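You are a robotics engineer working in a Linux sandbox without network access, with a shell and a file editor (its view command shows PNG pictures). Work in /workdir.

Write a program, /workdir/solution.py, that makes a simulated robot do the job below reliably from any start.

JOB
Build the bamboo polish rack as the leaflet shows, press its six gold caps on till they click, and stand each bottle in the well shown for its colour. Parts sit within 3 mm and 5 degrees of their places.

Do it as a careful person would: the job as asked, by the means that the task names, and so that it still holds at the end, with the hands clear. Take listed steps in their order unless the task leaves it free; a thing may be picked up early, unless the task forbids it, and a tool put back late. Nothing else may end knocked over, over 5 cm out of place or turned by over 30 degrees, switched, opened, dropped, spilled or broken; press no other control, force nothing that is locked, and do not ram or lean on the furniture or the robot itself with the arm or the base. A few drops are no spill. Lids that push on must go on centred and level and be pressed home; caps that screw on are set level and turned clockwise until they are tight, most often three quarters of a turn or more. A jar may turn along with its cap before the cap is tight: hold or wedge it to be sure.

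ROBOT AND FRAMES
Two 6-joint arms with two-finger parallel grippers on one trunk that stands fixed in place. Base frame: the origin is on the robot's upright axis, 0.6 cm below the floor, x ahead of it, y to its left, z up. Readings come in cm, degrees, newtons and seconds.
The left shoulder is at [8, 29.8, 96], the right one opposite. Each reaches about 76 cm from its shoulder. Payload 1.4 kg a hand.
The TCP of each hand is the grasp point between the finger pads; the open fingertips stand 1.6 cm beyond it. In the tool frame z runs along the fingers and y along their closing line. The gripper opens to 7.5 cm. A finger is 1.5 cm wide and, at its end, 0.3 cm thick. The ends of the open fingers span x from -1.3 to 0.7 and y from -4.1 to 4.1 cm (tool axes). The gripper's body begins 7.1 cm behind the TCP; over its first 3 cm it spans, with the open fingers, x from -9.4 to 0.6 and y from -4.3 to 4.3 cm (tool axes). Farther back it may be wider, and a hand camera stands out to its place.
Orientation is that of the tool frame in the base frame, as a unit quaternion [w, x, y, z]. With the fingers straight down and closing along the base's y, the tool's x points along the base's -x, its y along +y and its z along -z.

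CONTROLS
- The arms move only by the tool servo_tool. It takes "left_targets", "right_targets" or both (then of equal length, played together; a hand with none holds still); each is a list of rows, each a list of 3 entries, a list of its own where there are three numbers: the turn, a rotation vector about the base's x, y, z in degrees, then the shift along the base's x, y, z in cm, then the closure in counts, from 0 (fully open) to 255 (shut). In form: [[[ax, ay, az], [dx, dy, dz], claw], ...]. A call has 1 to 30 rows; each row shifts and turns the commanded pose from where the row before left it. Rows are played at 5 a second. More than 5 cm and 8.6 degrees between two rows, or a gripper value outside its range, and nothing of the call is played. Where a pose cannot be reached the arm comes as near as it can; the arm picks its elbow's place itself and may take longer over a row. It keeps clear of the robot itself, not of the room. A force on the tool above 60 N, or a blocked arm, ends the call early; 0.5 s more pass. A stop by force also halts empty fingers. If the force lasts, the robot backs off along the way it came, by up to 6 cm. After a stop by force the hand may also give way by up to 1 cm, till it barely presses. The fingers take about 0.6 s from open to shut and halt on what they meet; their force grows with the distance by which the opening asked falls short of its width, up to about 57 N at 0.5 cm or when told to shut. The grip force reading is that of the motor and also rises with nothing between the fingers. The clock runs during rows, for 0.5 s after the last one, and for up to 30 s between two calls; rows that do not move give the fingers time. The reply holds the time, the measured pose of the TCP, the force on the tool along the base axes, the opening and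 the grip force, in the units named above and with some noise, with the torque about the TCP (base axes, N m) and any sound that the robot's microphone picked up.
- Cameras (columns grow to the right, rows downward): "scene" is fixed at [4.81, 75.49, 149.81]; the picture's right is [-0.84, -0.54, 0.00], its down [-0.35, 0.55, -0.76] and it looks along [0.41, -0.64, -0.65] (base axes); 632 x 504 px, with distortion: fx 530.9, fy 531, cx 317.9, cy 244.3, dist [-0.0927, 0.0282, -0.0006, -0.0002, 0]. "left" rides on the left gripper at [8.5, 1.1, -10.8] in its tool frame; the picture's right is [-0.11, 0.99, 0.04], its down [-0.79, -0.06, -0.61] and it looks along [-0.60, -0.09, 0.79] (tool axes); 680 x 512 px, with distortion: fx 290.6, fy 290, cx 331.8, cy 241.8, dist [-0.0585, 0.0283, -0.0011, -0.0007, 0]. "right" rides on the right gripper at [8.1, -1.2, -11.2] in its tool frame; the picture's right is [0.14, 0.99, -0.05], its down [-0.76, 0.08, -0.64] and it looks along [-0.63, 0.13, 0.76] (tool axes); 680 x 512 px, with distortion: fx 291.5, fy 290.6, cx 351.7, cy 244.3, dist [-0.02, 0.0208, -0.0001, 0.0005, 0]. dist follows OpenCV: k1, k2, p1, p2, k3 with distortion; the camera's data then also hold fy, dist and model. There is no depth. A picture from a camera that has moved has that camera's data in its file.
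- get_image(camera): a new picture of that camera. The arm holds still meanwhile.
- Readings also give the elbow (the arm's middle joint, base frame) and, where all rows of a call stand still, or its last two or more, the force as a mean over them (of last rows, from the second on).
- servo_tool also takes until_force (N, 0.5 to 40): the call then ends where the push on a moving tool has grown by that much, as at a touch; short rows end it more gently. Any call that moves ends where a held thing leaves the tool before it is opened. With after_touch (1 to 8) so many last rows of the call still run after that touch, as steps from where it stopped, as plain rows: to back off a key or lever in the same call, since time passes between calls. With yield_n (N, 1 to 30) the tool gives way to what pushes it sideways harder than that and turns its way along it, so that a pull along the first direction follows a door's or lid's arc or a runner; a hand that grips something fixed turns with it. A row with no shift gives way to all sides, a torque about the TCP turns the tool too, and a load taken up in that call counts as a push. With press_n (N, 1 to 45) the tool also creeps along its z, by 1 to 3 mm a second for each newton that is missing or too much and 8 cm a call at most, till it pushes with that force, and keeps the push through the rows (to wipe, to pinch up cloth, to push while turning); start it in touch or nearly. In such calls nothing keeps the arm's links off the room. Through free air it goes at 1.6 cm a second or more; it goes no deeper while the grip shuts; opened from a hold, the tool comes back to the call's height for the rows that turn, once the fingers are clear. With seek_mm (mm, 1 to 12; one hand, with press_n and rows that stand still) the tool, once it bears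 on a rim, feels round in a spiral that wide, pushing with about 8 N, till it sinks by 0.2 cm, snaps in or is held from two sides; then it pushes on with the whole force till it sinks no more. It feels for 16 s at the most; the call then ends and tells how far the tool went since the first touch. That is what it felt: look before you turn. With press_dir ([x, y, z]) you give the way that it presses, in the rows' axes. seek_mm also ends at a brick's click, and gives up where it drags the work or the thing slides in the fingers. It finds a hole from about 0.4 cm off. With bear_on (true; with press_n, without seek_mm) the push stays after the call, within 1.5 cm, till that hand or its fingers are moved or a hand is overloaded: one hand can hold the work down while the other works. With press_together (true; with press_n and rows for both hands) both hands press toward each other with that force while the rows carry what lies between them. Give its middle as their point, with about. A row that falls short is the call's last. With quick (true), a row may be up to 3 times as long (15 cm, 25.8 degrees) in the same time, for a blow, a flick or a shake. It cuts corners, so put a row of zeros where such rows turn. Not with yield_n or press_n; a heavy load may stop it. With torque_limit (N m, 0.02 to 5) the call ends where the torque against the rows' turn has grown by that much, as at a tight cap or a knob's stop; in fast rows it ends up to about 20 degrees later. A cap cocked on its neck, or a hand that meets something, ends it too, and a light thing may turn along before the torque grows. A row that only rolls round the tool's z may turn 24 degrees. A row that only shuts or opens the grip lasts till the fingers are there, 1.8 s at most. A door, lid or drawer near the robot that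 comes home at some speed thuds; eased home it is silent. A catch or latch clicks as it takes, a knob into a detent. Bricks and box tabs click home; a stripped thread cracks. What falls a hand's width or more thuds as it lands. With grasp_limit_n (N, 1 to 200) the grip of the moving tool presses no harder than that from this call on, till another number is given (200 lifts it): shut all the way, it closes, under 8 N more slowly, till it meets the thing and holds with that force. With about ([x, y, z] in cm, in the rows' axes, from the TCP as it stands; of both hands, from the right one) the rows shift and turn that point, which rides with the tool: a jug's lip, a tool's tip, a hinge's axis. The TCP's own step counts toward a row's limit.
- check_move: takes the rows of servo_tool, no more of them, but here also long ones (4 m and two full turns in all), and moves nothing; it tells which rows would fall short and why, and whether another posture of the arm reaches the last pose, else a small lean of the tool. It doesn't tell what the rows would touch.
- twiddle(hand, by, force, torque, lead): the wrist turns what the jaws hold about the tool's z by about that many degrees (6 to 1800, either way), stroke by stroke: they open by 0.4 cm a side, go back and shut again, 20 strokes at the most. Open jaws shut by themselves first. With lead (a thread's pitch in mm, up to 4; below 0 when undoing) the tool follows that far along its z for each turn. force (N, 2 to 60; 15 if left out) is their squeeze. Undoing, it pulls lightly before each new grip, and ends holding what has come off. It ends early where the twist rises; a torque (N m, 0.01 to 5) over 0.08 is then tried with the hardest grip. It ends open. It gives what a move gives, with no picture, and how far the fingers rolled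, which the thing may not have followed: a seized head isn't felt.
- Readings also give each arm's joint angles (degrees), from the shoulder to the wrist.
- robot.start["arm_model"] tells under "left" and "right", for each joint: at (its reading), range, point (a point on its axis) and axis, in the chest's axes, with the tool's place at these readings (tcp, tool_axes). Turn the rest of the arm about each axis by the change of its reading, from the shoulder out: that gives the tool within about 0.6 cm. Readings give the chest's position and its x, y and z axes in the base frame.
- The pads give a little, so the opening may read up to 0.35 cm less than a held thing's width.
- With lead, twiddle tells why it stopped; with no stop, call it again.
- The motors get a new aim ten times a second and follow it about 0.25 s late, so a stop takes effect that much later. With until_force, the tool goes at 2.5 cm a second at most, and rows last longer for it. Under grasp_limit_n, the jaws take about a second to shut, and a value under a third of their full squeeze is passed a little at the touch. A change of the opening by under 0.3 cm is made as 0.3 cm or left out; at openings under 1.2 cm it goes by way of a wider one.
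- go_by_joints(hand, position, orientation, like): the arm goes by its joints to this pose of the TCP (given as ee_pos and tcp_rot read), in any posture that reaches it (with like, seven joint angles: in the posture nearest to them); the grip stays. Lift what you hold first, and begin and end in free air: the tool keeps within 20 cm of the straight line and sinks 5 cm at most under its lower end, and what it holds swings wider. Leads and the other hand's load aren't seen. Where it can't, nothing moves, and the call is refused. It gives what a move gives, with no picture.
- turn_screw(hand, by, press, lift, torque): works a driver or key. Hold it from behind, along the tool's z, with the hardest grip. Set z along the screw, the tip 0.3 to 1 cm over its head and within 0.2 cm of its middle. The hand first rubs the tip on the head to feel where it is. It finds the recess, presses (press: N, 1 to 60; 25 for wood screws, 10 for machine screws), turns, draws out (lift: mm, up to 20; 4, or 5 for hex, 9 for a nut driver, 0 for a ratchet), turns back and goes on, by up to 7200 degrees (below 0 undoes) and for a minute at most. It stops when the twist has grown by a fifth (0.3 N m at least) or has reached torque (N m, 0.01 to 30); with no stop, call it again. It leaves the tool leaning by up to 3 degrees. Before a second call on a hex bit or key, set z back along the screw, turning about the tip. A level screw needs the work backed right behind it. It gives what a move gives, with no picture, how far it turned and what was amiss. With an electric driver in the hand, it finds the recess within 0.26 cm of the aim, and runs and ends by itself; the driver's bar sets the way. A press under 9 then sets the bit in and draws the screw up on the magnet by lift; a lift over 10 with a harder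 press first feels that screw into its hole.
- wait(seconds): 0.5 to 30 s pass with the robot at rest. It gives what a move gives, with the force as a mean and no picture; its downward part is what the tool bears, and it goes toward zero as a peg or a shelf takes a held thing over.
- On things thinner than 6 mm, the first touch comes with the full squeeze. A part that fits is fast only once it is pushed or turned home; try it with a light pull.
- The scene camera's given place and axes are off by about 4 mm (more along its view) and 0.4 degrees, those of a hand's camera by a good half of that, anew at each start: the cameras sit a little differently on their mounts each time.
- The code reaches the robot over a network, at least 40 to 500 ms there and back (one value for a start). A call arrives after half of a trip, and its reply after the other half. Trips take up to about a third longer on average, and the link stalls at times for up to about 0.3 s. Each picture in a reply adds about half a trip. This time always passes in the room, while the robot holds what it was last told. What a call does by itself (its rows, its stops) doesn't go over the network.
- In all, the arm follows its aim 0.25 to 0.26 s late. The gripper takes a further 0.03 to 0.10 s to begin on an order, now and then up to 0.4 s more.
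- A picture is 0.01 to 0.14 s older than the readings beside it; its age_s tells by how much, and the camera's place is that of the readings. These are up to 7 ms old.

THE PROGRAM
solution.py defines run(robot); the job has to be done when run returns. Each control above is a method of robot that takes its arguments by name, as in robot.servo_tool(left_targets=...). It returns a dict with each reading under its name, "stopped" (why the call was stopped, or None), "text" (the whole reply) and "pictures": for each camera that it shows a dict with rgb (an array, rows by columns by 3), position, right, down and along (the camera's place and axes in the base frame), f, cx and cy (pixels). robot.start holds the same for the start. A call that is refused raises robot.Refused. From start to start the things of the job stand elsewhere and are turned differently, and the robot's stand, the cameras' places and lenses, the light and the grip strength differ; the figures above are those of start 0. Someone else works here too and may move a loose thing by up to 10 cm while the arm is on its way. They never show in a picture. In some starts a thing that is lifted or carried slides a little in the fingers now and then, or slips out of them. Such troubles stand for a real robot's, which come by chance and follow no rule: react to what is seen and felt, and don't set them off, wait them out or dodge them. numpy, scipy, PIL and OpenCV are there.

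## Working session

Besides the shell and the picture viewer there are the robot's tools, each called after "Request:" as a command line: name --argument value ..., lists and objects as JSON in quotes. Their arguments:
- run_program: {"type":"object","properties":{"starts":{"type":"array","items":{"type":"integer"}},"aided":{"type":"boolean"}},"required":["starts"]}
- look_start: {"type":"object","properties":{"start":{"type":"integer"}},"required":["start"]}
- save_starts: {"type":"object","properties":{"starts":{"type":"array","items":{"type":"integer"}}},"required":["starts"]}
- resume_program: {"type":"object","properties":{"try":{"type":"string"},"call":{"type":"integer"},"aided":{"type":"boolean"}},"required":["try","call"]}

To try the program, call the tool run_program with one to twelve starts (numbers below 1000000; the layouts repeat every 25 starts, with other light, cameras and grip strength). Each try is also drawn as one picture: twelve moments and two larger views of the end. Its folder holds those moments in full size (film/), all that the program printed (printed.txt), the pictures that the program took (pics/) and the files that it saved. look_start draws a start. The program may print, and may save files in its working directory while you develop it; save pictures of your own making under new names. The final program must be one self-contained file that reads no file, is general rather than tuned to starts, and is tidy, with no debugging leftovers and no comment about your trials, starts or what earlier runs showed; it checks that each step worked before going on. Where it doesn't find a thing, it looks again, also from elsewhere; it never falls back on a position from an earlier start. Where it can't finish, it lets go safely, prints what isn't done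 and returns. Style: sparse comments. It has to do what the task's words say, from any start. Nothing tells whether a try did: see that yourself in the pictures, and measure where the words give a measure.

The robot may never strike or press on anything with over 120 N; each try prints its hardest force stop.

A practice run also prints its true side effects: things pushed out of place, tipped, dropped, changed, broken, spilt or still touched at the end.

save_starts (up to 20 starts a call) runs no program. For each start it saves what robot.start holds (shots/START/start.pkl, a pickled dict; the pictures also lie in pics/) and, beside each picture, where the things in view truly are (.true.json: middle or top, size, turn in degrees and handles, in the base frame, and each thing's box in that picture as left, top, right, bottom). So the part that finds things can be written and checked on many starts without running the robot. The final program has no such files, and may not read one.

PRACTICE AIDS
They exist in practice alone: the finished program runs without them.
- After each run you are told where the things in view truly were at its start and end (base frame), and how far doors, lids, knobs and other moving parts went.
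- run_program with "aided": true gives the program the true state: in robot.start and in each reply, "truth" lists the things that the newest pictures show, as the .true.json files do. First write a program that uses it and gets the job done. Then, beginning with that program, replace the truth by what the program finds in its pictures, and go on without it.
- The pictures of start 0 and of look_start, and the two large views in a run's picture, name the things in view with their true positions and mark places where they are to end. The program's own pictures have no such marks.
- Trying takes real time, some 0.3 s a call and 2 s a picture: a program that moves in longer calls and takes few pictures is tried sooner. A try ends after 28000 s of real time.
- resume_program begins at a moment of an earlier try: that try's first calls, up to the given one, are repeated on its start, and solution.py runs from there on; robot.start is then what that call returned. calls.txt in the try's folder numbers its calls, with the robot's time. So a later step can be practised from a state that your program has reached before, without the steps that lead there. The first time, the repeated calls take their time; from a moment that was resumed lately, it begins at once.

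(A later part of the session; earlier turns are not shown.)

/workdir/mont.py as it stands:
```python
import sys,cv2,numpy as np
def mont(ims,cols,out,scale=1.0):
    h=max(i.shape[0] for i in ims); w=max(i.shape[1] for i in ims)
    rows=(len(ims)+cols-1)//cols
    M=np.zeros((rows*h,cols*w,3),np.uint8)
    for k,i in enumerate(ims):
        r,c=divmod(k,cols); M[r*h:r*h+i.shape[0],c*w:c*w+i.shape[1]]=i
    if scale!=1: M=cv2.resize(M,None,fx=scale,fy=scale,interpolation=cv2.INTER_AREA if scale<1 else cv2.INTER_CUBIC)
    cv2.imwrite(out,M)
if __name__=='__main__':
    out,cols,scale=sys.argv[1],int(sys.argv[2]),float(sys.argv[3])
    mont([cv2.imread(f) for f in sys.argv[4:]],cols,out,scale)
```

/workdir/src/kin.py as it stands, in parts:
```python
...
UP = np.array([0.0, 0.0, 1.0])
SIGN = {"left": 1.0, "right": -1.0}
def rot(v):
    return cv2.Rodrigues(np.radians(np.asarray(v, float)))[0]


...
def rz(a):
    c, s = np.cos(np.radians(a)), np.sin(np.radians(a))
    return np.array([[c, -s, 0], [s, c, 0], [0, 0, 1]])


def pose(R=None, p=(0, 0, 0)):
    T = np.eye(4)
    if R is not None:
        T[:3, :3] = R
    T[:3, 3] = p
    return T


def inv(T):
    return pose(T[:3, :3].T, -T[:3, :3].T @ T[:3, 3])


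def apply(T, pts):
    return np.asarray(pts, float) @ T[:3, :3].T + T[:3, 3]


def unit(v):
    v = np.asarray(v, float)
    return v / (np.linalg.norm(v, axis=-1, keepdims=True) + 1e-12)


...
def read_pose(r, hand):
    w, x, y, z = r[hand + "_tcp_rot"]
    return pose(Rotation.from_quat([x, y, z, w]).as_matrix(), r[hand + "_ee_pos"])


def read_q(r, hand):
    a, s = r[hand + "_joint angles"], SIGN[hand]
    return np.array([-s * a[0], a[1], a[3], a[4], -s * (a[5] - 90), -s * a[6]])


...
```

View /workdir/v/m1.png

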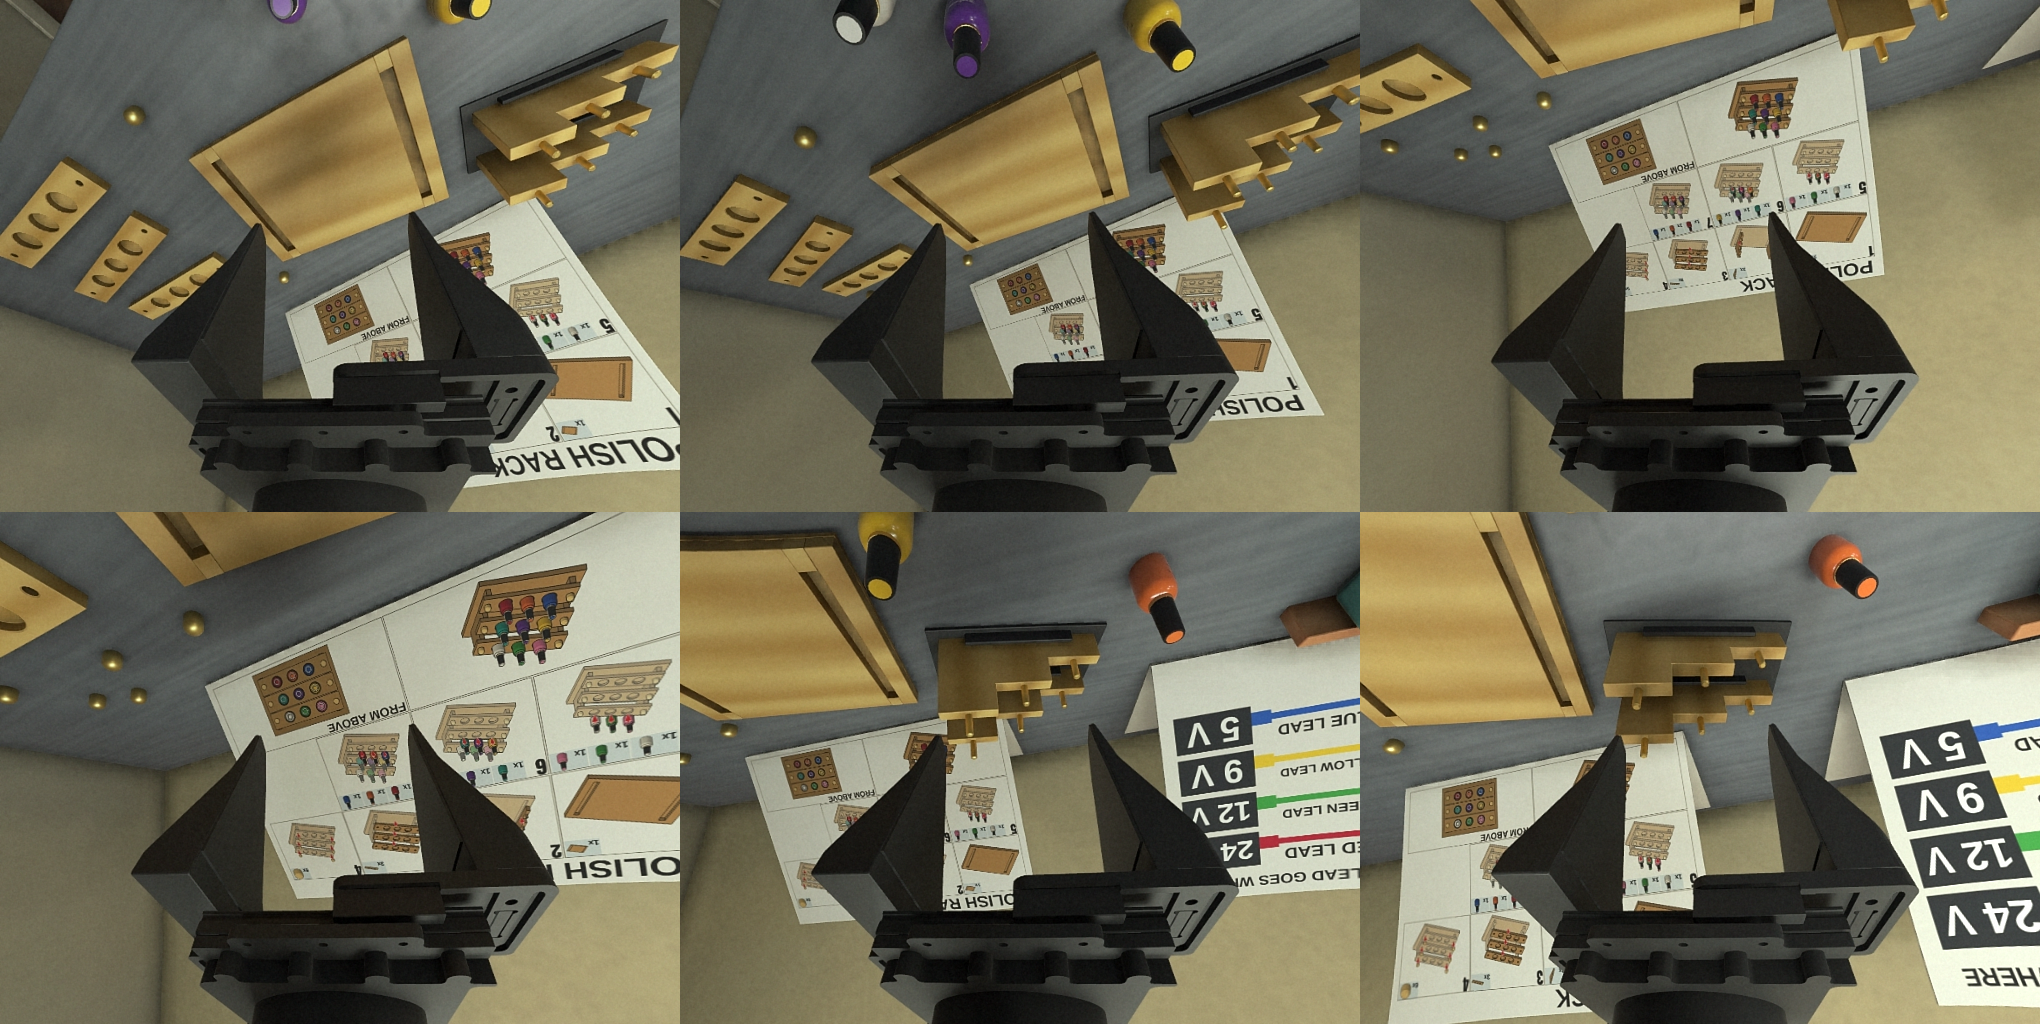

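View /workdir/v/m2.png

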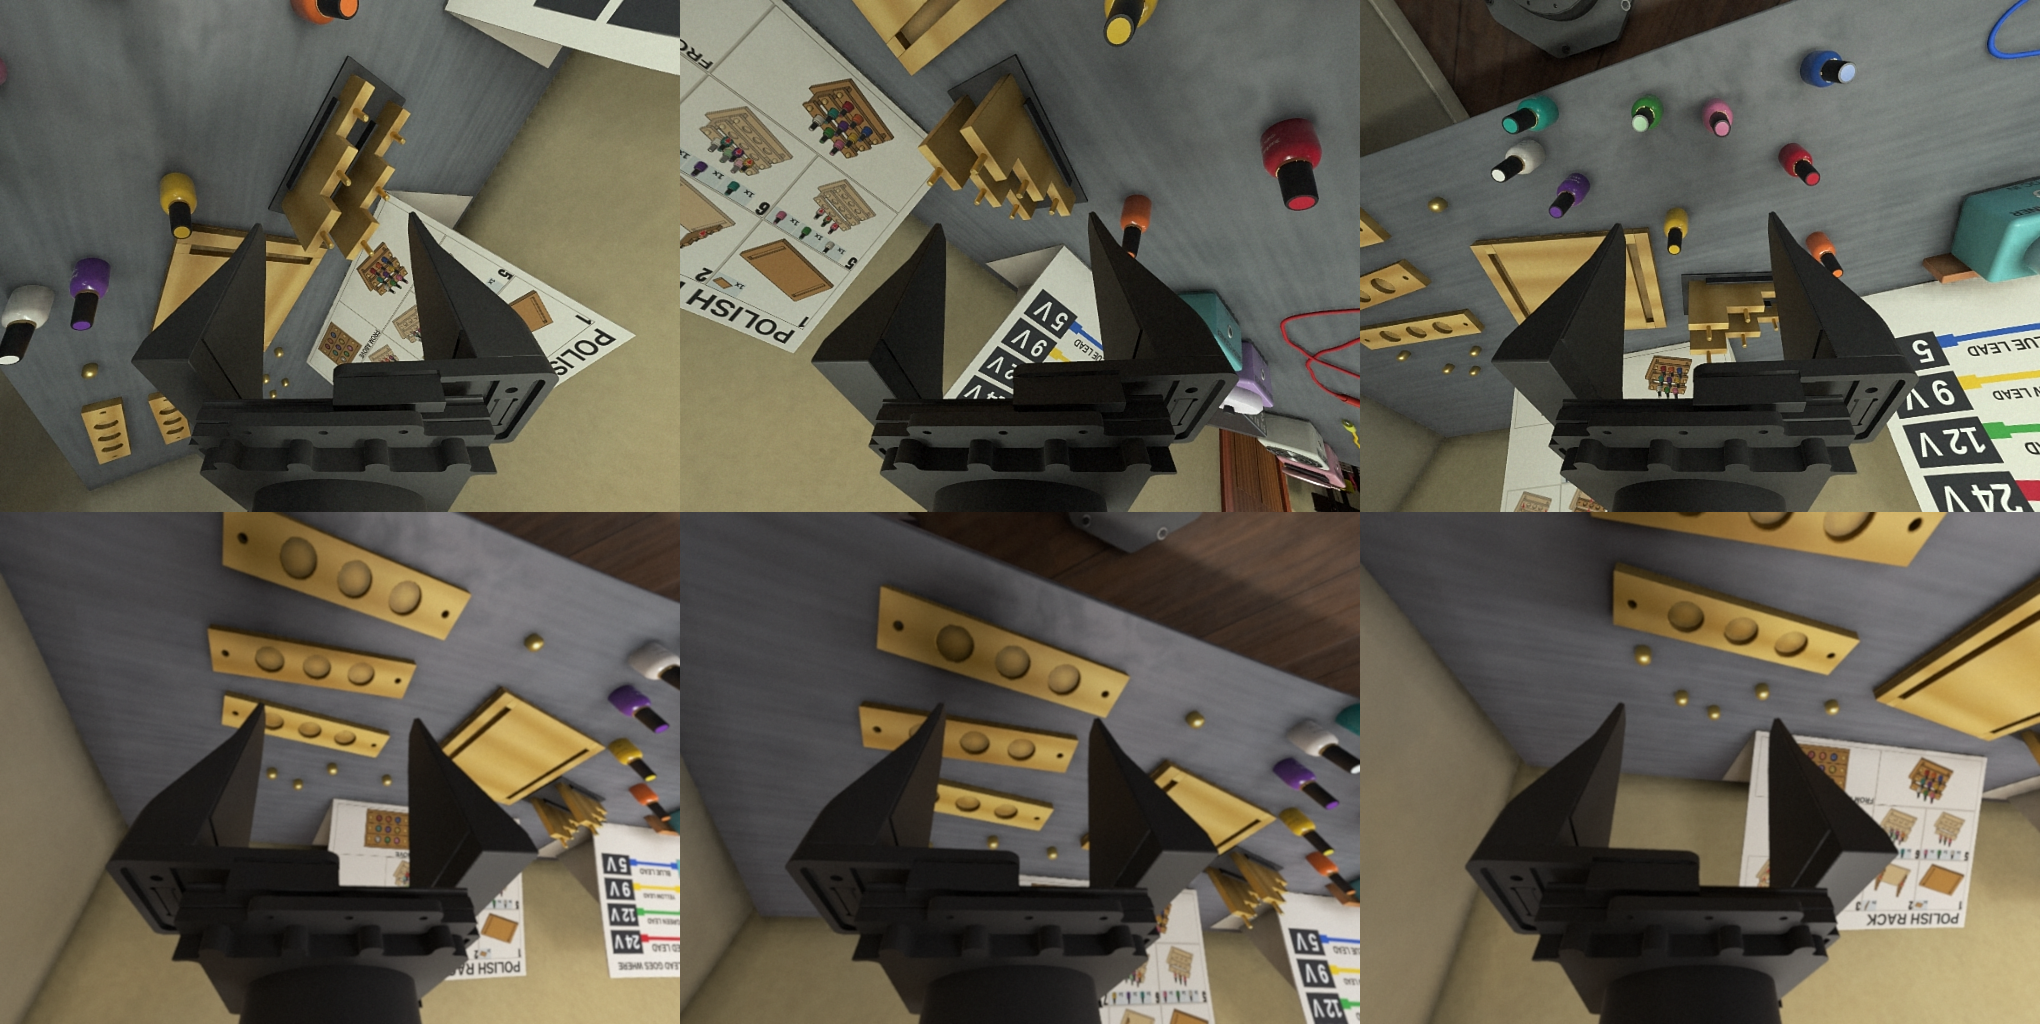

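```bash
cd /workdir && python3 -c "
import cv2
from mont import mont
P='runs/004_start0/pics/'
a=cv2.imread(P+'009_left.png')[20:400,180:680][::-1,::-1]
b=cv2.imread(P+'011_left.png')[90:280,220:470][::-1,::-1]
mont([cv2.resize(a,None,fx=2,fy=2,interpolation=cv2.INTER_CUBIC),cv2.resize(b,None,fx=4,fy=4,interpolation=cv2.INTER_CUBIC)],2,'v/l.png',1)"
```

```text
(no output)
```

View /workdir/v/l.png

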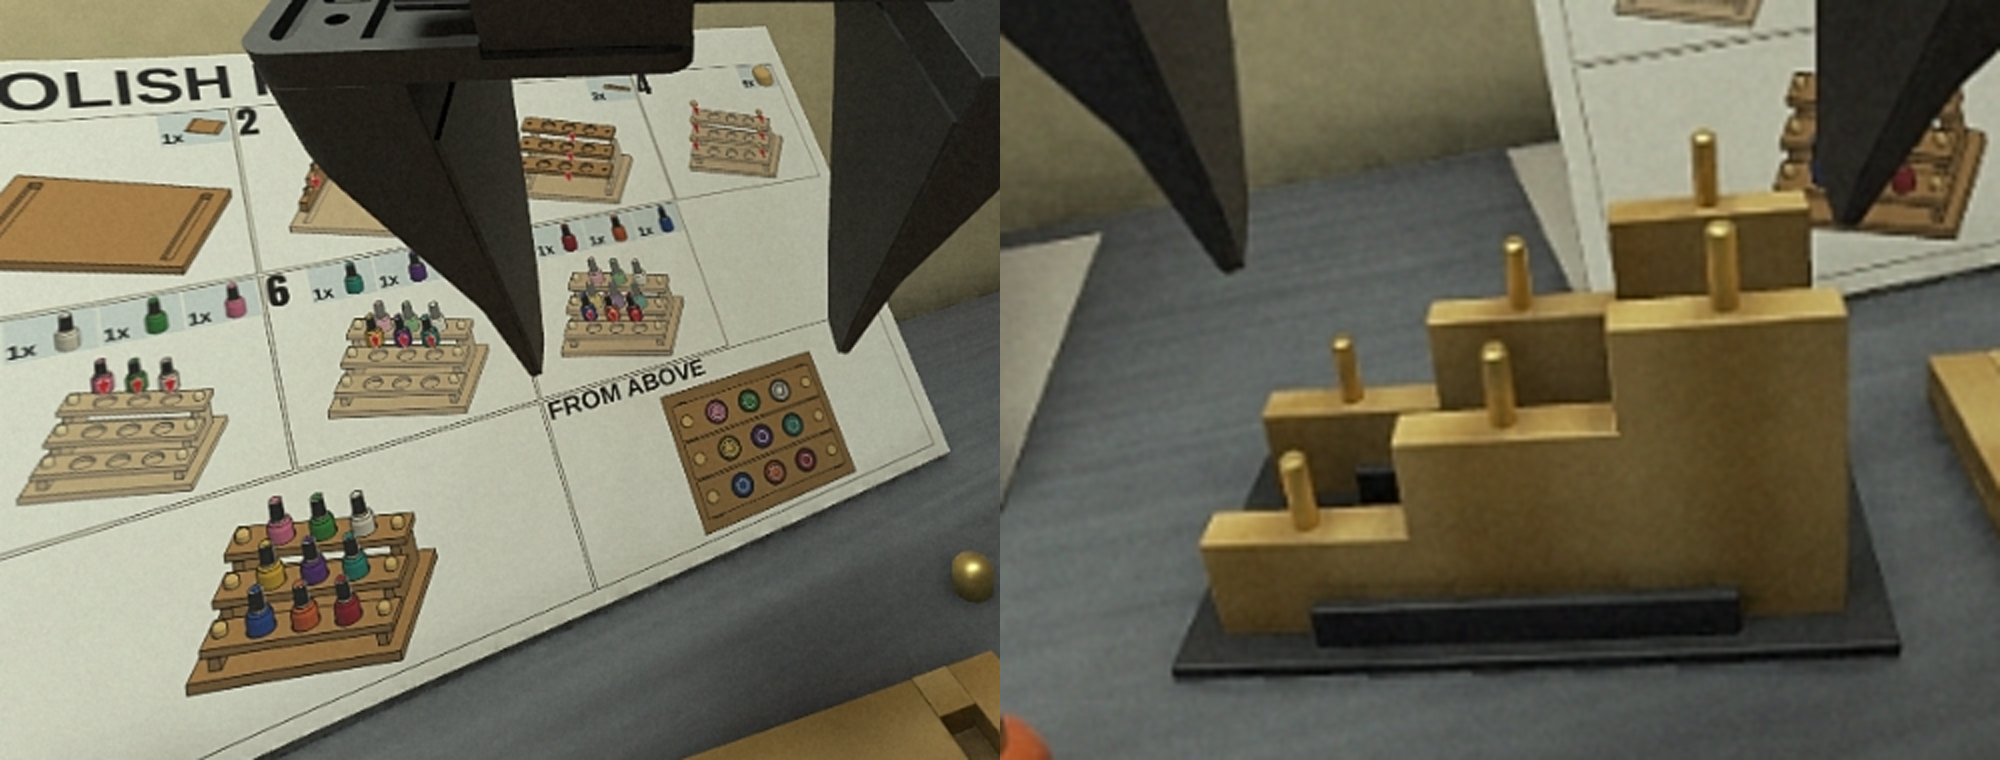

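```bash
cd /workdir && cat > off.py <<'E'
import sys; sys.path.insert(0,'src')
from kin import *
import pickle
from scipy.optimize import least_squares
from mont import mont
np.set_printoptions(precision=2,suppress=True,linewidth=170)
class Cam:
    def __init__(s,c):
        s.rgb=c['rgb']; s.f=np.array([c['f'],c['fy']]); s.c=np.array([c['cx'],c['cy']]); s.k=c['dist']
        R=np.array([c['right'],c['down'],c['along']]).T; u,_,v=np.linalg.svd(R)
        s.T=pose(u@v,c['position']); s.img=cv2.GaussianBlur(s.rgb.astype(np.float32),(0,0),0.6)
    def proj(s,P):
        z=np.maximum(P[...,2],0.5); x=P[...,0]/z; y=P[...,1]/z; r=np.minimum(x*x+y*y,5); k=s.k
        g=1+k[0]*r+k[1]*r*r
        return np.stack([x*g+2*k[2]*x*y+k[3]*(r+2*x*x), y*g+k[2]*(r+2*y*y)+2*k[3]*x*y],-1)*s.f+s.c
G0=dict(sx=9.0,sw=1.35,sl=15.2,sd=1.2,h0=3.0,h1=5.5,h2=8.0,ph=1.95,pr=0.3,hr=0.4,wx=4.8,wr=1.6,hx=9.0,bl=23.6,bw=18.0,bh=1.7,st=1.2,sl2=15.0,hl=21.6,hw=4.7,ht=1.2,pp=5.0)
def seg(a,b,n):
    a=np.array(a,float);b=np.array(b,float); t=(np.arange(n)+.5)[:,None]/n*.9+.05
    return a+t*(b-a), np.tile(unit(b-a),(n,1))
def rect(x0,x1,y0,y1,z,nx,ny):
    return [seg((x0,y0,z),(x1,y0,z),nx),seg((x0,y1,z),(x1,y1,z),nx),seg((x0,y0,z),(x0,y1,z),ny),seg((x1,y0,z),(x1,y1,z),ny)]
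def circ(c,r,n):
    a=np.arange(n)*2*np.pi/n
    return np.array(c)+r*np.c_[np.cos(a),np.sin(a),0*a], np.c_[-np.sin(a),np.cos(a),0*a]
def model(name,g,eye):
    E=[];B=[]
    if name=='rack base':
        a,b,h=g['bl']/2,g['bw']/2,g['bh']
        E+=rect(-a,a,-b,b,h,24,20)+rect(-a,a,-b,b,0,24,20)
        for s in(-1,1): E+=rect(s*g['sx']-g['sw']/2,s*g['sx']+g['sw']/2,-g['sl']/2,g['sl']/2,h,2,20)
        B.append(((-a,-b,0),(a,b,h)))
    if name=='bamboo shelf':
        a,b,h=g['hl']/2,g['hw']/2,g['ht']
        E+=rect(-a,a,-b,b,h,24,6)+rect(-a,a,-b,b,0,24,6)
        for s in(-1,1): E.append(circ((s*g['hx'],0,h),g['hr'],8))
        for s in(-1,0,1): E.append(circ((s*g['wx'],0,h),g['wr'],16))
        B.append(((-a,-b,0),(a,b,h)))
    if name=='stepped side':
        a=g['st']/2; H=[g['h0'],g['h1'],g['h2']]; Y=[-g['sl2']/2,-g['pp']/2,g['pp']/2,g['sl2']/2]
        for i in range(3):
            E+=rect(-a,a,Y[i],Y[i+1],H[i],2,8)
            for s in(-1,1): E.append(seg((s*a,Y[i],H[i-1] if i else 0),(s*a,Y[i],H[i]),5))
            B.append(((-a,Y[i],0),(a,Y[3],H[i])))
            c=np.array([0,(i-1)*g['pp'],H[i]]); n=unit(np.cross(eye-c,UP))
            for s in(-1,1): E.append(seg(c+s*n*g['pr']+UP*.2,c+s*n*g['pr']+UP*(g['ph']-.3),4))
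        for s in(-1,1): E.append(seg((s*a,Y[3],0),(s*a,Y[3],H[2]),12))
    return np.vstack([e[0] for e in E]),np.vstack([e[1] for e in E]),B
def hidden(P,eye,boxes):
    hid=np.zeros(len(P),bool)
    for T,lo,hi in boxes:
        Ti=np.linalg.inv(T); p=apply(Ti,P); e=apply(Ti,eye); d=e-p; d[np.abs(d)<1e-9]=1e-9
        t0=(np.array(lo)+.02-p)/d; t1=(np.array(hi)-.02-p)/d
        tn=np.minimum(t0,t1).max(1); tf=np.maximum(t0,t1).min(1)
        hid|=(tf>np.maximum(tn,0))&(tn<1)
    return hid
def measure(cam,uv,n,R):
    t=np.arange(-R-1,R+1.01,.5); tg=np.c_[-n[:,1],n[:,0]]
    pr=0
    for o in(-1,0,1):
        q=(uv[:,None]+t[None,:,None]*n[:,None]+o*tg[:,None]).astype(np.float32)
        pr=pr+cv2.remap(cam.img,q[...,0],q[...,1],cv2.INTER_CUBIC,borderMode=cv2.BORDER_REPLICATE)/3
    g=np.linalg.norm(pr[:,2:]-pr[:,:-2],axis=2); t=t[1:-1]
    pk=(g[:,1:-1]>=g[:,:-2])&(g[:,1:-1]>g[:,2:])
    sc=np.where(pk,np.minimum(g[:,1:-1],25)*np.exp(-.5*(t[1:-1]/(R*.6))**2),0)
    i=sc.argmax(1)+1; k=np.arange(len(uv)); a,b,c=g[k,i-1],g[k,i],g[k,i+1]
    d=t[i]+.5*.5*(a-c)/np.minimum(a-2*b+c,-1e-6)
    return d,(sc.max(1)>0)&(b>8)
def objT(t,s):
    T=pose(rz(t['yaw']),(*t['centre'][:2],t['foot_top_z'][0])); T[:3,:3]*=s; return T
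E
cat > t2.py <<'E'
from off import *
log=pickle.load(open('runs/004_start0/log.pkl','rb'))
tr=[t for t in log[0][1]['truth'] if t['name'] in('rack base','bamboo shelf','stepped side')]
ims=[]
for tag,r in log[1:]:
    if r['pictures'] and r['hand']!='scene':
        cam=Cam(r['pictures'][r['hand']]); im=cam.rgb[...,::-1].copy()
        for t in tr:
            T=objT(t,.962); P,_,_=model(t['name'],G0,apply(np.linalg.inv(T),cam.T[:3,3]))
            for u in cam.proj(apply(inv(cam.T)@T,P)): cv2.circle(im,tuple(np.clip(u,-999,9999).round().astype(int)),1,(0,0,255),-1)
        ims.append(im)
mont([ims[i] for i in (0,4,6,11,13,14)],3,'v/m1.png',.8)
print(log[2][1]['truth'][:2],log[2][1].keys())
E
python3 t2.py
```

```text
[{'name': 'rack base', 'centre': [52.5, 11.2, 76.0], 'size': [22.7, 17.3, 1.6], 'yaw': -95.0, 'tilt': 0, 'foot_top_z': [75.1, 76.8]}, {'name': 'stepped side', 'centre': [55.8, 33.6, 80.4], 'size': [1.2, 14.4, 9.6], 'yaw': 172.0, 'tilt': 0, 'foot_top_z': [75.6, 85.2]}] dict_keys(['stopped', 'text', 'taken', 'truth', 'pictures', 'hand'])
```

View /workdir/v/m1.png

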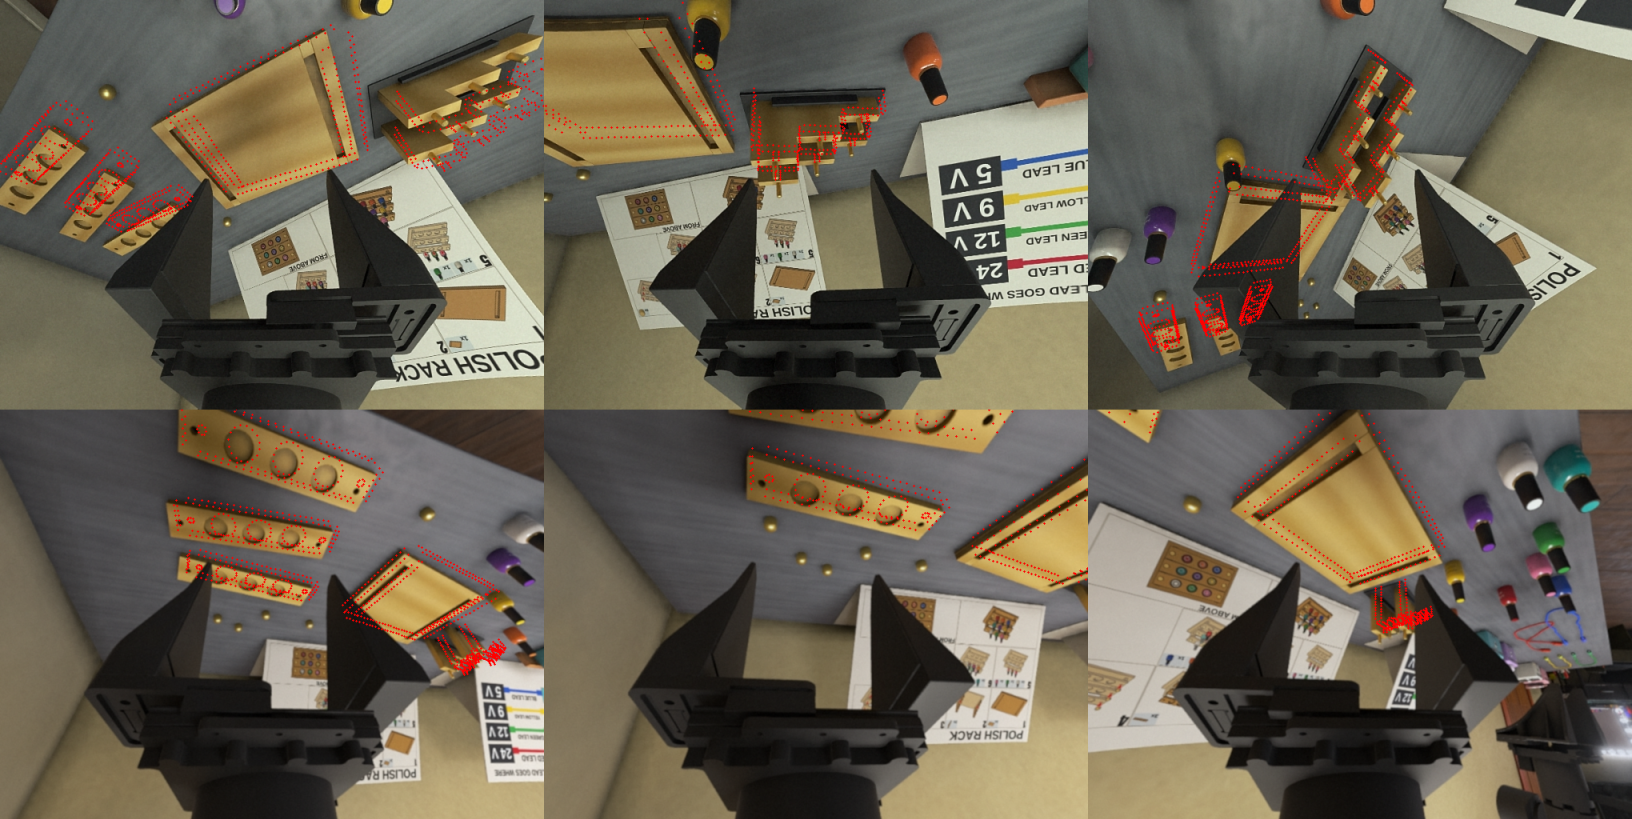

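```bash
cd /workdir && cat >> off.py <<'E'
def dpose(x): return pose(rot(x[:3]),x[3:6])
def corners(t):
    s=np.array(t['size'])/2
    c=np.array([[i,j,k] for i in(-1,1) for j in(-1,1) for k in(-1,1)])*s
    return apply(pose(rz(t['yaw']),t['centre']),c)
def boxinit(cam,tool,truth):
    X=inv(tool)@cam.T
    ts=[t for t in truth if 'box' in t and t['name'] in('rack base','bamboo shelf','locking cap','gel polish bottle','stepped side')]
    def f(x):
        C=inv(tool@dpose(x)@X); r=[x[:3]/3,x[3:]/.2]
        for t in ts:
            u=cam.proj(apply(C,corners(t))); e=np.r_[u.min(0),u.max(0)]-t['box']
            if t['name'] in('gel polish bottle','locking cap'): e=(e[:2]+e[2:])/2
            if t['name']=='stepped side': e=e*.3
            r.append(e/2)
        return np.concatenate(r)
    x=least_squares(f,np.zeros(6),loss='soft_l1').x
    return least_squares(f,x,loss='cauchy').x
def load_views(path):
    log=pickle.load(open(path,'rb')); V=[]; last=log[0][1]
    for tag,r in log[1:]:
        if 'clock' in r: last=r
        if r['pictures'] and r['hand']!='scene':
            h=r['hand']; cam=Cam(r['pictures'][h]); cam.hand=h; cam.tool=read_pose(last,h); cam.q=read_q(last,h); cam.r=last; cam.truth=r.get('truth'); cam.tag=tag
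            cam.X=inv(cam.tool)@cam.T; V.append(cam)
    for h in SIGN:
        I=[v.rgb.max(2) for v in V if v.hand==h]
        if not I: continue
        m=cv2.dilate((np.percentile(I,90,axis=0)<75).astype(np.uint8),np.ones((9,9)))>0
        m[350:]=True
        for v in V:
            if v.hand==h: v.mask=m
    return log,V
def matches(cam,C,objs,g,R):
    eye=C[:3,3]; M=[];boxes=[]
    for name,T in objs:
        P,t,B=model(name,g,apply(np.linalg.inv(T),eye)); M.append((apply(T,P),t@T[:3,:3].T)); boxes+=[(T,*b) for b in B]
    out=[]
    for P,t in M:
        Pc=apply(inv(C),P); uv=cam.proj(Pc); tg=unit(cam.proj(apply(inv(C),P+.05*t))-uv); n=np.c_[tg[:,1],-tg[:,0]]
        ok=(Pc[:,2]>5)&(np.linalg.norm(Pc,axis=1)<55)&(uv[:,0]>5)&(uv[:,0]<675)&(uv[:,1]>5)&(uv[:,1]<505)&~hidden(P,eye,boxes)
        i=np.flatnonzero(ok); i=i[~cam.mask[uv[i,1].astype(int),uv[i,0].astype(int)]]
        if len(i)==0: out.append(None); continue
        d,good=measure(cam,uv[i],n[i],R); i=i[good]; d=d[good]
        out.append((i,uv[i]+d[:,None]*n[i],n[i],P[i]))
    return out
def fitview(cam,x,objs,g,Rs=(6,4,3,2)):
    for R in Rs:
        M=[m for m in matches(cam,cam.tool@dpose(x)@cam.X,objs,g,R) if m is not None]
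        U,N,P=[np.vstack([m[k] for m in M]) for k in(1,2,3)]
        def f(x): return np.r_[((cam.proj(apply(inv(cam.tool@dpose(x)@cam.X),P))-U)*N).sum(1),x[:3]/10,x[3:]/1.5]
        s=least_squares(f,x,loss='cauchy',f_scale=R/4); x=s.x
    return x,np.median(np.abs(s.fun)),len(U)
def overlay(cam,x,objs,g,R=2,z=1):
    im=cv2.resize(cam.rgb[...,::-1],None,fx=z,fy=z,interpolation=cv2.INTER_CUBIC); C=cam.tool@dpose(x)@cam.X
    for m in matches(cam,C,objs,g,R):
        if m is None: continue
        for u in cam.proj(apply(inv(C),m[3])): cv2.circle(im,tuple(((u+.5)*z-.5).round().astype(int)),1,(0,0,255),-1)
    return im
E
cat > t3.py <<'E'
from off import *
log,V=load_views('runs/004_start0/log.pkl')
tr=[t for t in log[0][1]['truth'] if t['name'] in('rack base','bamboo shelf','stepped side')]
objs=[(t['name'],objT(t,.962)) for t in tr]
ims=[]
for v in V:
    x0=boxinit(v,v.tool,v.truth); v.x,e,n=fitview(v,x0,objs,G0)
    print(v.hand,v.q,x0[:3],v.x,round(e,2),n); ims.append(overlay(v,v.x,objs,G0,6))
mont([ims[i] for i in (0,4,6,11,13,14)],3,'v/m1.png',.9)
pickle.dump([v.x for v in V],open('v/x0.pkl','wb'))
E
python3 t3.py
```

```text
left [-21.8  37.4  62.9  69.2  -0.   -0.2] [0. 0. 0.] [ 0.19  1.82  0.05 -0.45 -0.03 -0.45] 0.8 180
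left [-22.   14.  105.   36.2   0.1   0.2] [0. 0. 0.] [-0.71 -0.17  0.12  0.21 -0.24  0.16] 0.64 177
left [-22.8  18.8  90.3  27.  -11.3 -11.6] [0. 0. 0.] [-0.92 -0.66  0.53  0.17 -0.36 -0.09] 0.29 25
left [-24.4  51.8  53.3  35.   -8.2  -9.8] [0. 0. 0.] [  1.08 -22.76   1.11   5.13   0.8   -2.79] 0.18 14
left [  3.3  12.9 110.4  21.9  -0.1   0.2] [0. 0. 0.] [-0.17  0.82 -0.25 -0.08  0.31 -0.55] 0.51 107
left [ 3.3 44.9 55.9 64.  -0.1  0.2] [0. 0. 0.] [-3.25  3.27  3.91 -0.32 -0.36 -1.65] 0.58 165
left [  0.4  16.2 103.8  30.5  -1.5  57.5] [0. 0. 0.] [-0.03  2.23  1.99 -0.09  0.16 -1.22] 0.55 164
left [  3.3  17.7 100.4  32.    0.3   0.4] [0. 0. 0.] [ 1.18  3.04  1.02 -0.82  0.35 -0.24] 0.5 114
left [  6.2  16.1 104.1  29.9   1.5 -57.2] [0. 0. 0.] [-3.78  1.53  0.87 -0.64 -0.93  0.5 ] 0.66 113
left [ 0.2 14.3 95.7 70.   0.2 -0. ] [0. 0. 0.] [-1.51 -0.53  2.5   0.14  0.11  0.47] 0.44 206
left [25.2 21.3 86.3 72.1 -0.   0.6] [0. 0. 0.] [-0.91  2.34  2.8  -2.39 -0.67 -0.21] 0.3 68
right [13.2 20.3 88.8 60.8 -0.3 -0.1] [0. 0. 0.] [-0.96 -0.59 -0.47  0.61  0.21 -0.25] 0.76 283
right [15.8 25.3 94.3 60.1  0.1  0.2] [0. 0. 0.] [-0.38 -0.35 -1.18  0.29  0.26  0.3 ] 0.73 308
right [ 8.4 33.5 79.6 41.7  0.3  0.1] [0. 0. 0.] [-2.27  1.34 -1.77 -0.26 -0.22  0.48] 0.71 145
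right [41.6 41.4 63.3 50.2  0.   0.1] [0. 0. 0.] [ 0.4  -0.41  0.47  0.47  0.26 -0.1 ] 0.51 137
right [32.8 53.  53.2 29.4  9.7  9.5] [0. 0. 0.] [-0.14  0.73  1.54  0.78 -0.81 -0.71] 0.43 62
right [13.7 20.8 88.1 61.1  0.2  0.1] [0. 0. 0.] [ 0.75  1.65 -0.31 -0.04  0.95 -0.81] 0.56 226
```

View /workdir/v/m1.png

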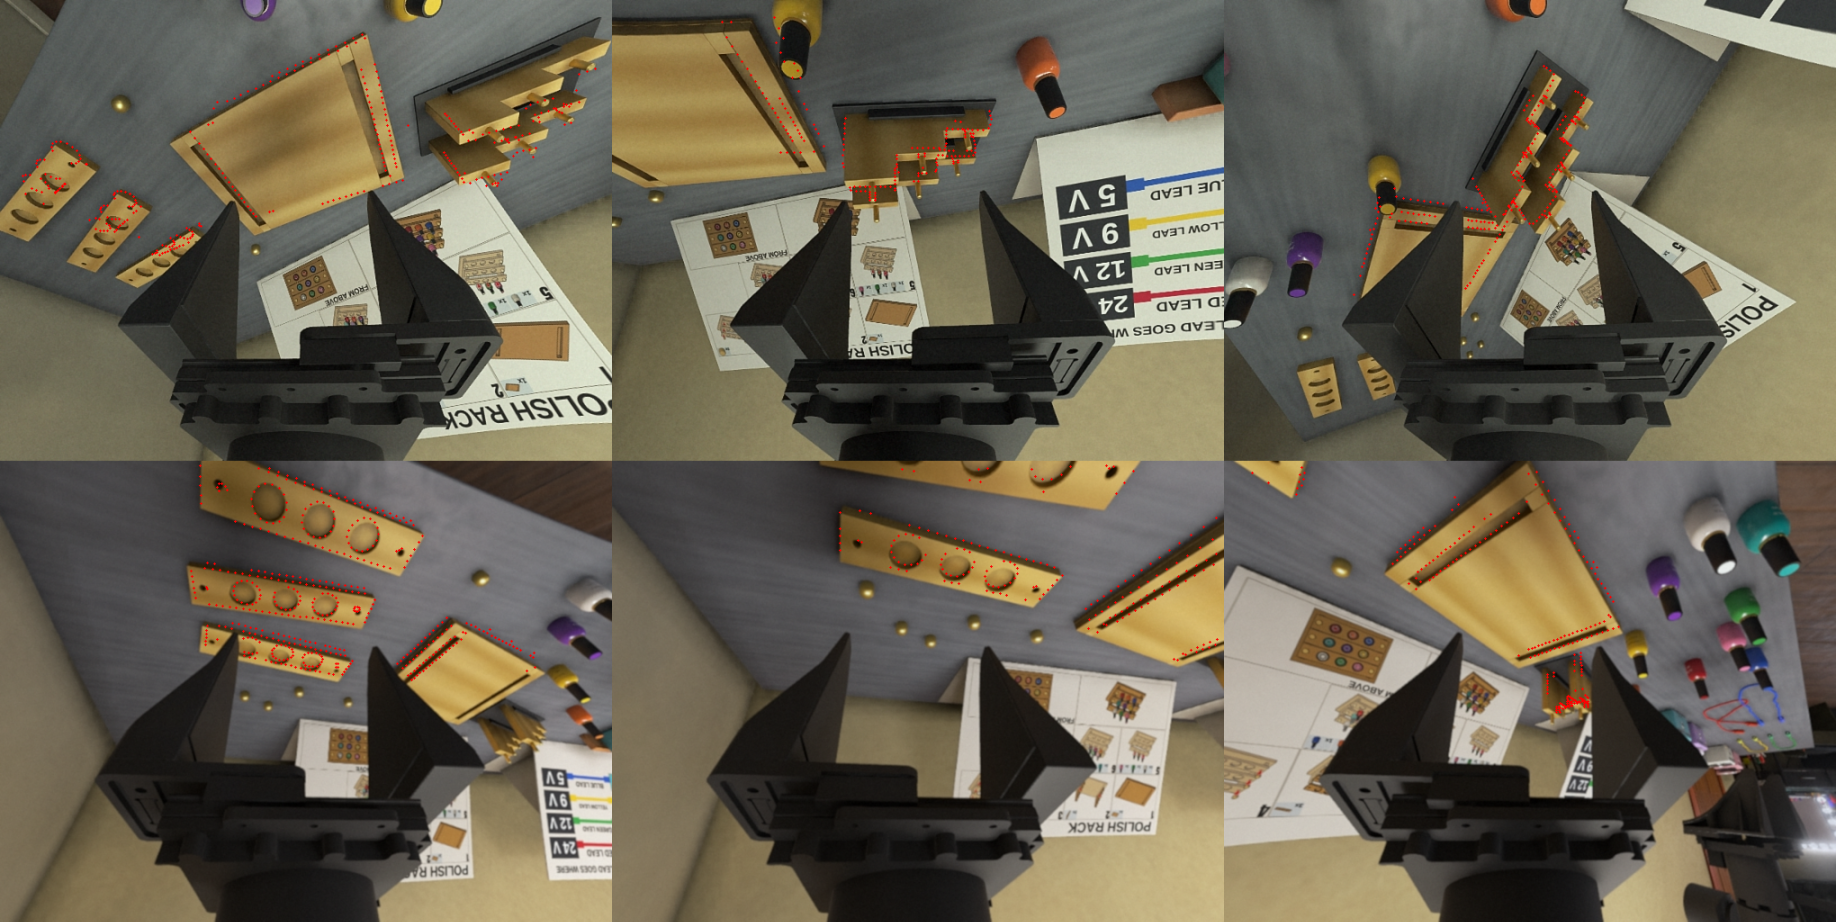

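```bash
cd /workdir && cat >> off.py <<'E'
from scipy.optimize import minimize
def woodmask(rgb):
    f=cv2.GaussianBlur(rgb.astype(np.float32),(0,0),1)+4
    r,g,b=f[...,0],f[...,1],f[...,2]
    return ((np.log(r/b)>.55)&(np.log(r/g)>.08)&(np.log(r/g)<.5)&(np.log(g/b)>.3)).astype(np.float32)
def render(cam,C,objs,g,z=.25):
    im=np.zeros((128,170),np.uint8)
    for name,T in objs:
        for lo,hi in model(name,g,np.ones(3))[2]:
            c=np.array([[(lo,hi)[i][0],(lo,hi)[j][1],(lo,hi)[k][2]] for i in(0,1) for j in(0,1) for k in(0,1)])
            P=apply(inv(C)@T,c)
            if P[:,2].min()<2: continue
            cv2.fillConvexPoly(im,cv2.convexHull((((cam.proj(P)+.5)*z-.5)*16).astype(np.int32)),255,cv2.LINE_AA,4)
    return im/255.
def maskinit(cam,objs,g,x0):
    m=cv2.resize((woodmask(cam.rgb)*2-1)*~cam.mask,(170,128),interpolation=cv2.INTER_AREA)
    B=[]
    for name,T in objs:
        for lo,hi in model(name,g,np.ones(3))[2]:
            B.append(apply(T,np.array([[(lo,hi)[i][0],(lo,hi)[j][1],(lo,hi)[k][2]] for i in(0,1) for j in(0,1) for k in(0,1)])))
    B=np.array(B)
    def f(x):
        im=np.zeros((128,170),np.uint8); P=apply(inv(cam.tool@dpose(x*[1,1,1,.2,.2,.2])@cam.X),B); U=cam.proj(P)
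        for p,u in zip(P,U):
            if p[:,2].min()>2: cv2.fillConvexPoly(im,cv2.convexHull((((u+.5)*.25-.5)*16).astype(np.int32)),255,cv2.LINE_AA,4)
        return -(im*m).sum()/255+.1*x@x
    x=x0/[1,1,1,.2,.2,.2]
    for st in(3,1):
        x=minimize(f,x,method='Nelder-Mead',options=dict(initial_simplex=np.vstack([x,x+st*np.eye(6)]),maxfev=500)).x
    return x*[1,1,1,.2,.2,.2]
E
sed -i 's/x0=boxinit(v,v.tool,v.truth)/x0=maskinit(v,objs,G0,np.zeros(6))/' t3.py; python3 t3.py
```

```text
left [-21.8  37.4  62.9  69.2  -0.   -0.2] [-3.89  2.68  3.39] [-3.63  3.06  3.74  0.01  0.48 -0.05] 0.42 700
left [-22.   14.  105.   36.2   0.1   0.2] [-3.2   2.6   3.49] [-3.89  3.05  3.38  0.39  0.41 -0.12] 0.51 575
left [-22.8  18.8  90.3  27.  -11.3 -11.6] [-4.03  1.31  4.66] [-3.14  2.6   4.44  0.39  0.54  0.56] 0.31 170
left [-24.4  51.8  53.3  35.   -8.2  -9.8] [-4.58  0.68  5.25] [-2.69  2.66  4.26  0.46  0.4   0.96] 0.16 49
left [  3.3  12.9 110.4  21.9  -0.1   0.2] [-1.68  2.23  3.95] [-1.44  2.27  4.51  0.7   0.36 -0.13] 0.56 285
left [ 3.3 44.9 55.9 64.  -0.1  0.2] [-3.36 -0.84  3.05] [-3.42  2.44  3.77  0.22 -0.39 -0.01] 0.24 293
left [  0.4  16.2 103.8  30.5  -1.5  57.5] [-0.38  2.58  2.92] [ 0.34  3.54  3.9  -0.16 -0.28  0.29] 0.25 335
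left [  3.3  17.7 100.4  32.    0.3   0.4] [-3.35 -1.02  2.96] [-3.5   3.53  4.91  0.43 -0.18 -0.53] 0.53 254
left [  6.2  16.1 104.1  29.9   1.5 -57.2] [-4.34  0.48  3.04] [-3.56 -0.96  3.92  0.66  0.46  0.52] 0.25 250
left [ 0.2 14.3 95.7 70.   0.2 -0. ] [-2.84  1.93  2.96] [-1.69  0.45  3.21  0.27  0.34  1.55] 0.4 245
left [25.2 21.3 86.3 72.1 -0.   0.6] [-0.99  2.25  4.76] [-2.11  3.34  4.03  1.39  1.73 -1.91] 0.44 159
right [13.2 20.3 88.8 60.8 -0.3 -0.1] [-2.32  3.19 -2.29] [-3.04  2.05 -2.04 -0.11 -0.39  0.06] 0.37 463
right [15.8 25.3 94.3 60.1  0.1  0.2] [-1.99  0.74 -2.65] [-2.34  1.82 -1.86 -0.16 -0.19  0.02] 0.41 403
right [ 8.4 33.5 79.6 41.7  0.3  0.1] [-0.17  2.   -1.49] [-2.23  3.18 -1.9  -0.13 -0.12  0.31] 0.39 249
right [41.6 41.4 63.3 50.2  0.   0.1] [-0.55  0.93 -2.75] [-1.65  2.26 -1.98  1.   -0.69 -0.41] 0.38 284
right [32.8 53.  53.2 29.4  9.7  9.5] [-2.24  4.56 -3.16] [-2.05  2.44 -2.85  0.72 -1.03  0.4 ] 0.38 217
right [13.7 20.8 88.1 61.1  0.2  0.1] [-1.64  1.6  -2.67] [-3.14  1.92 -2.31 -0.04 -0.32  0.15] 0.39 458
```

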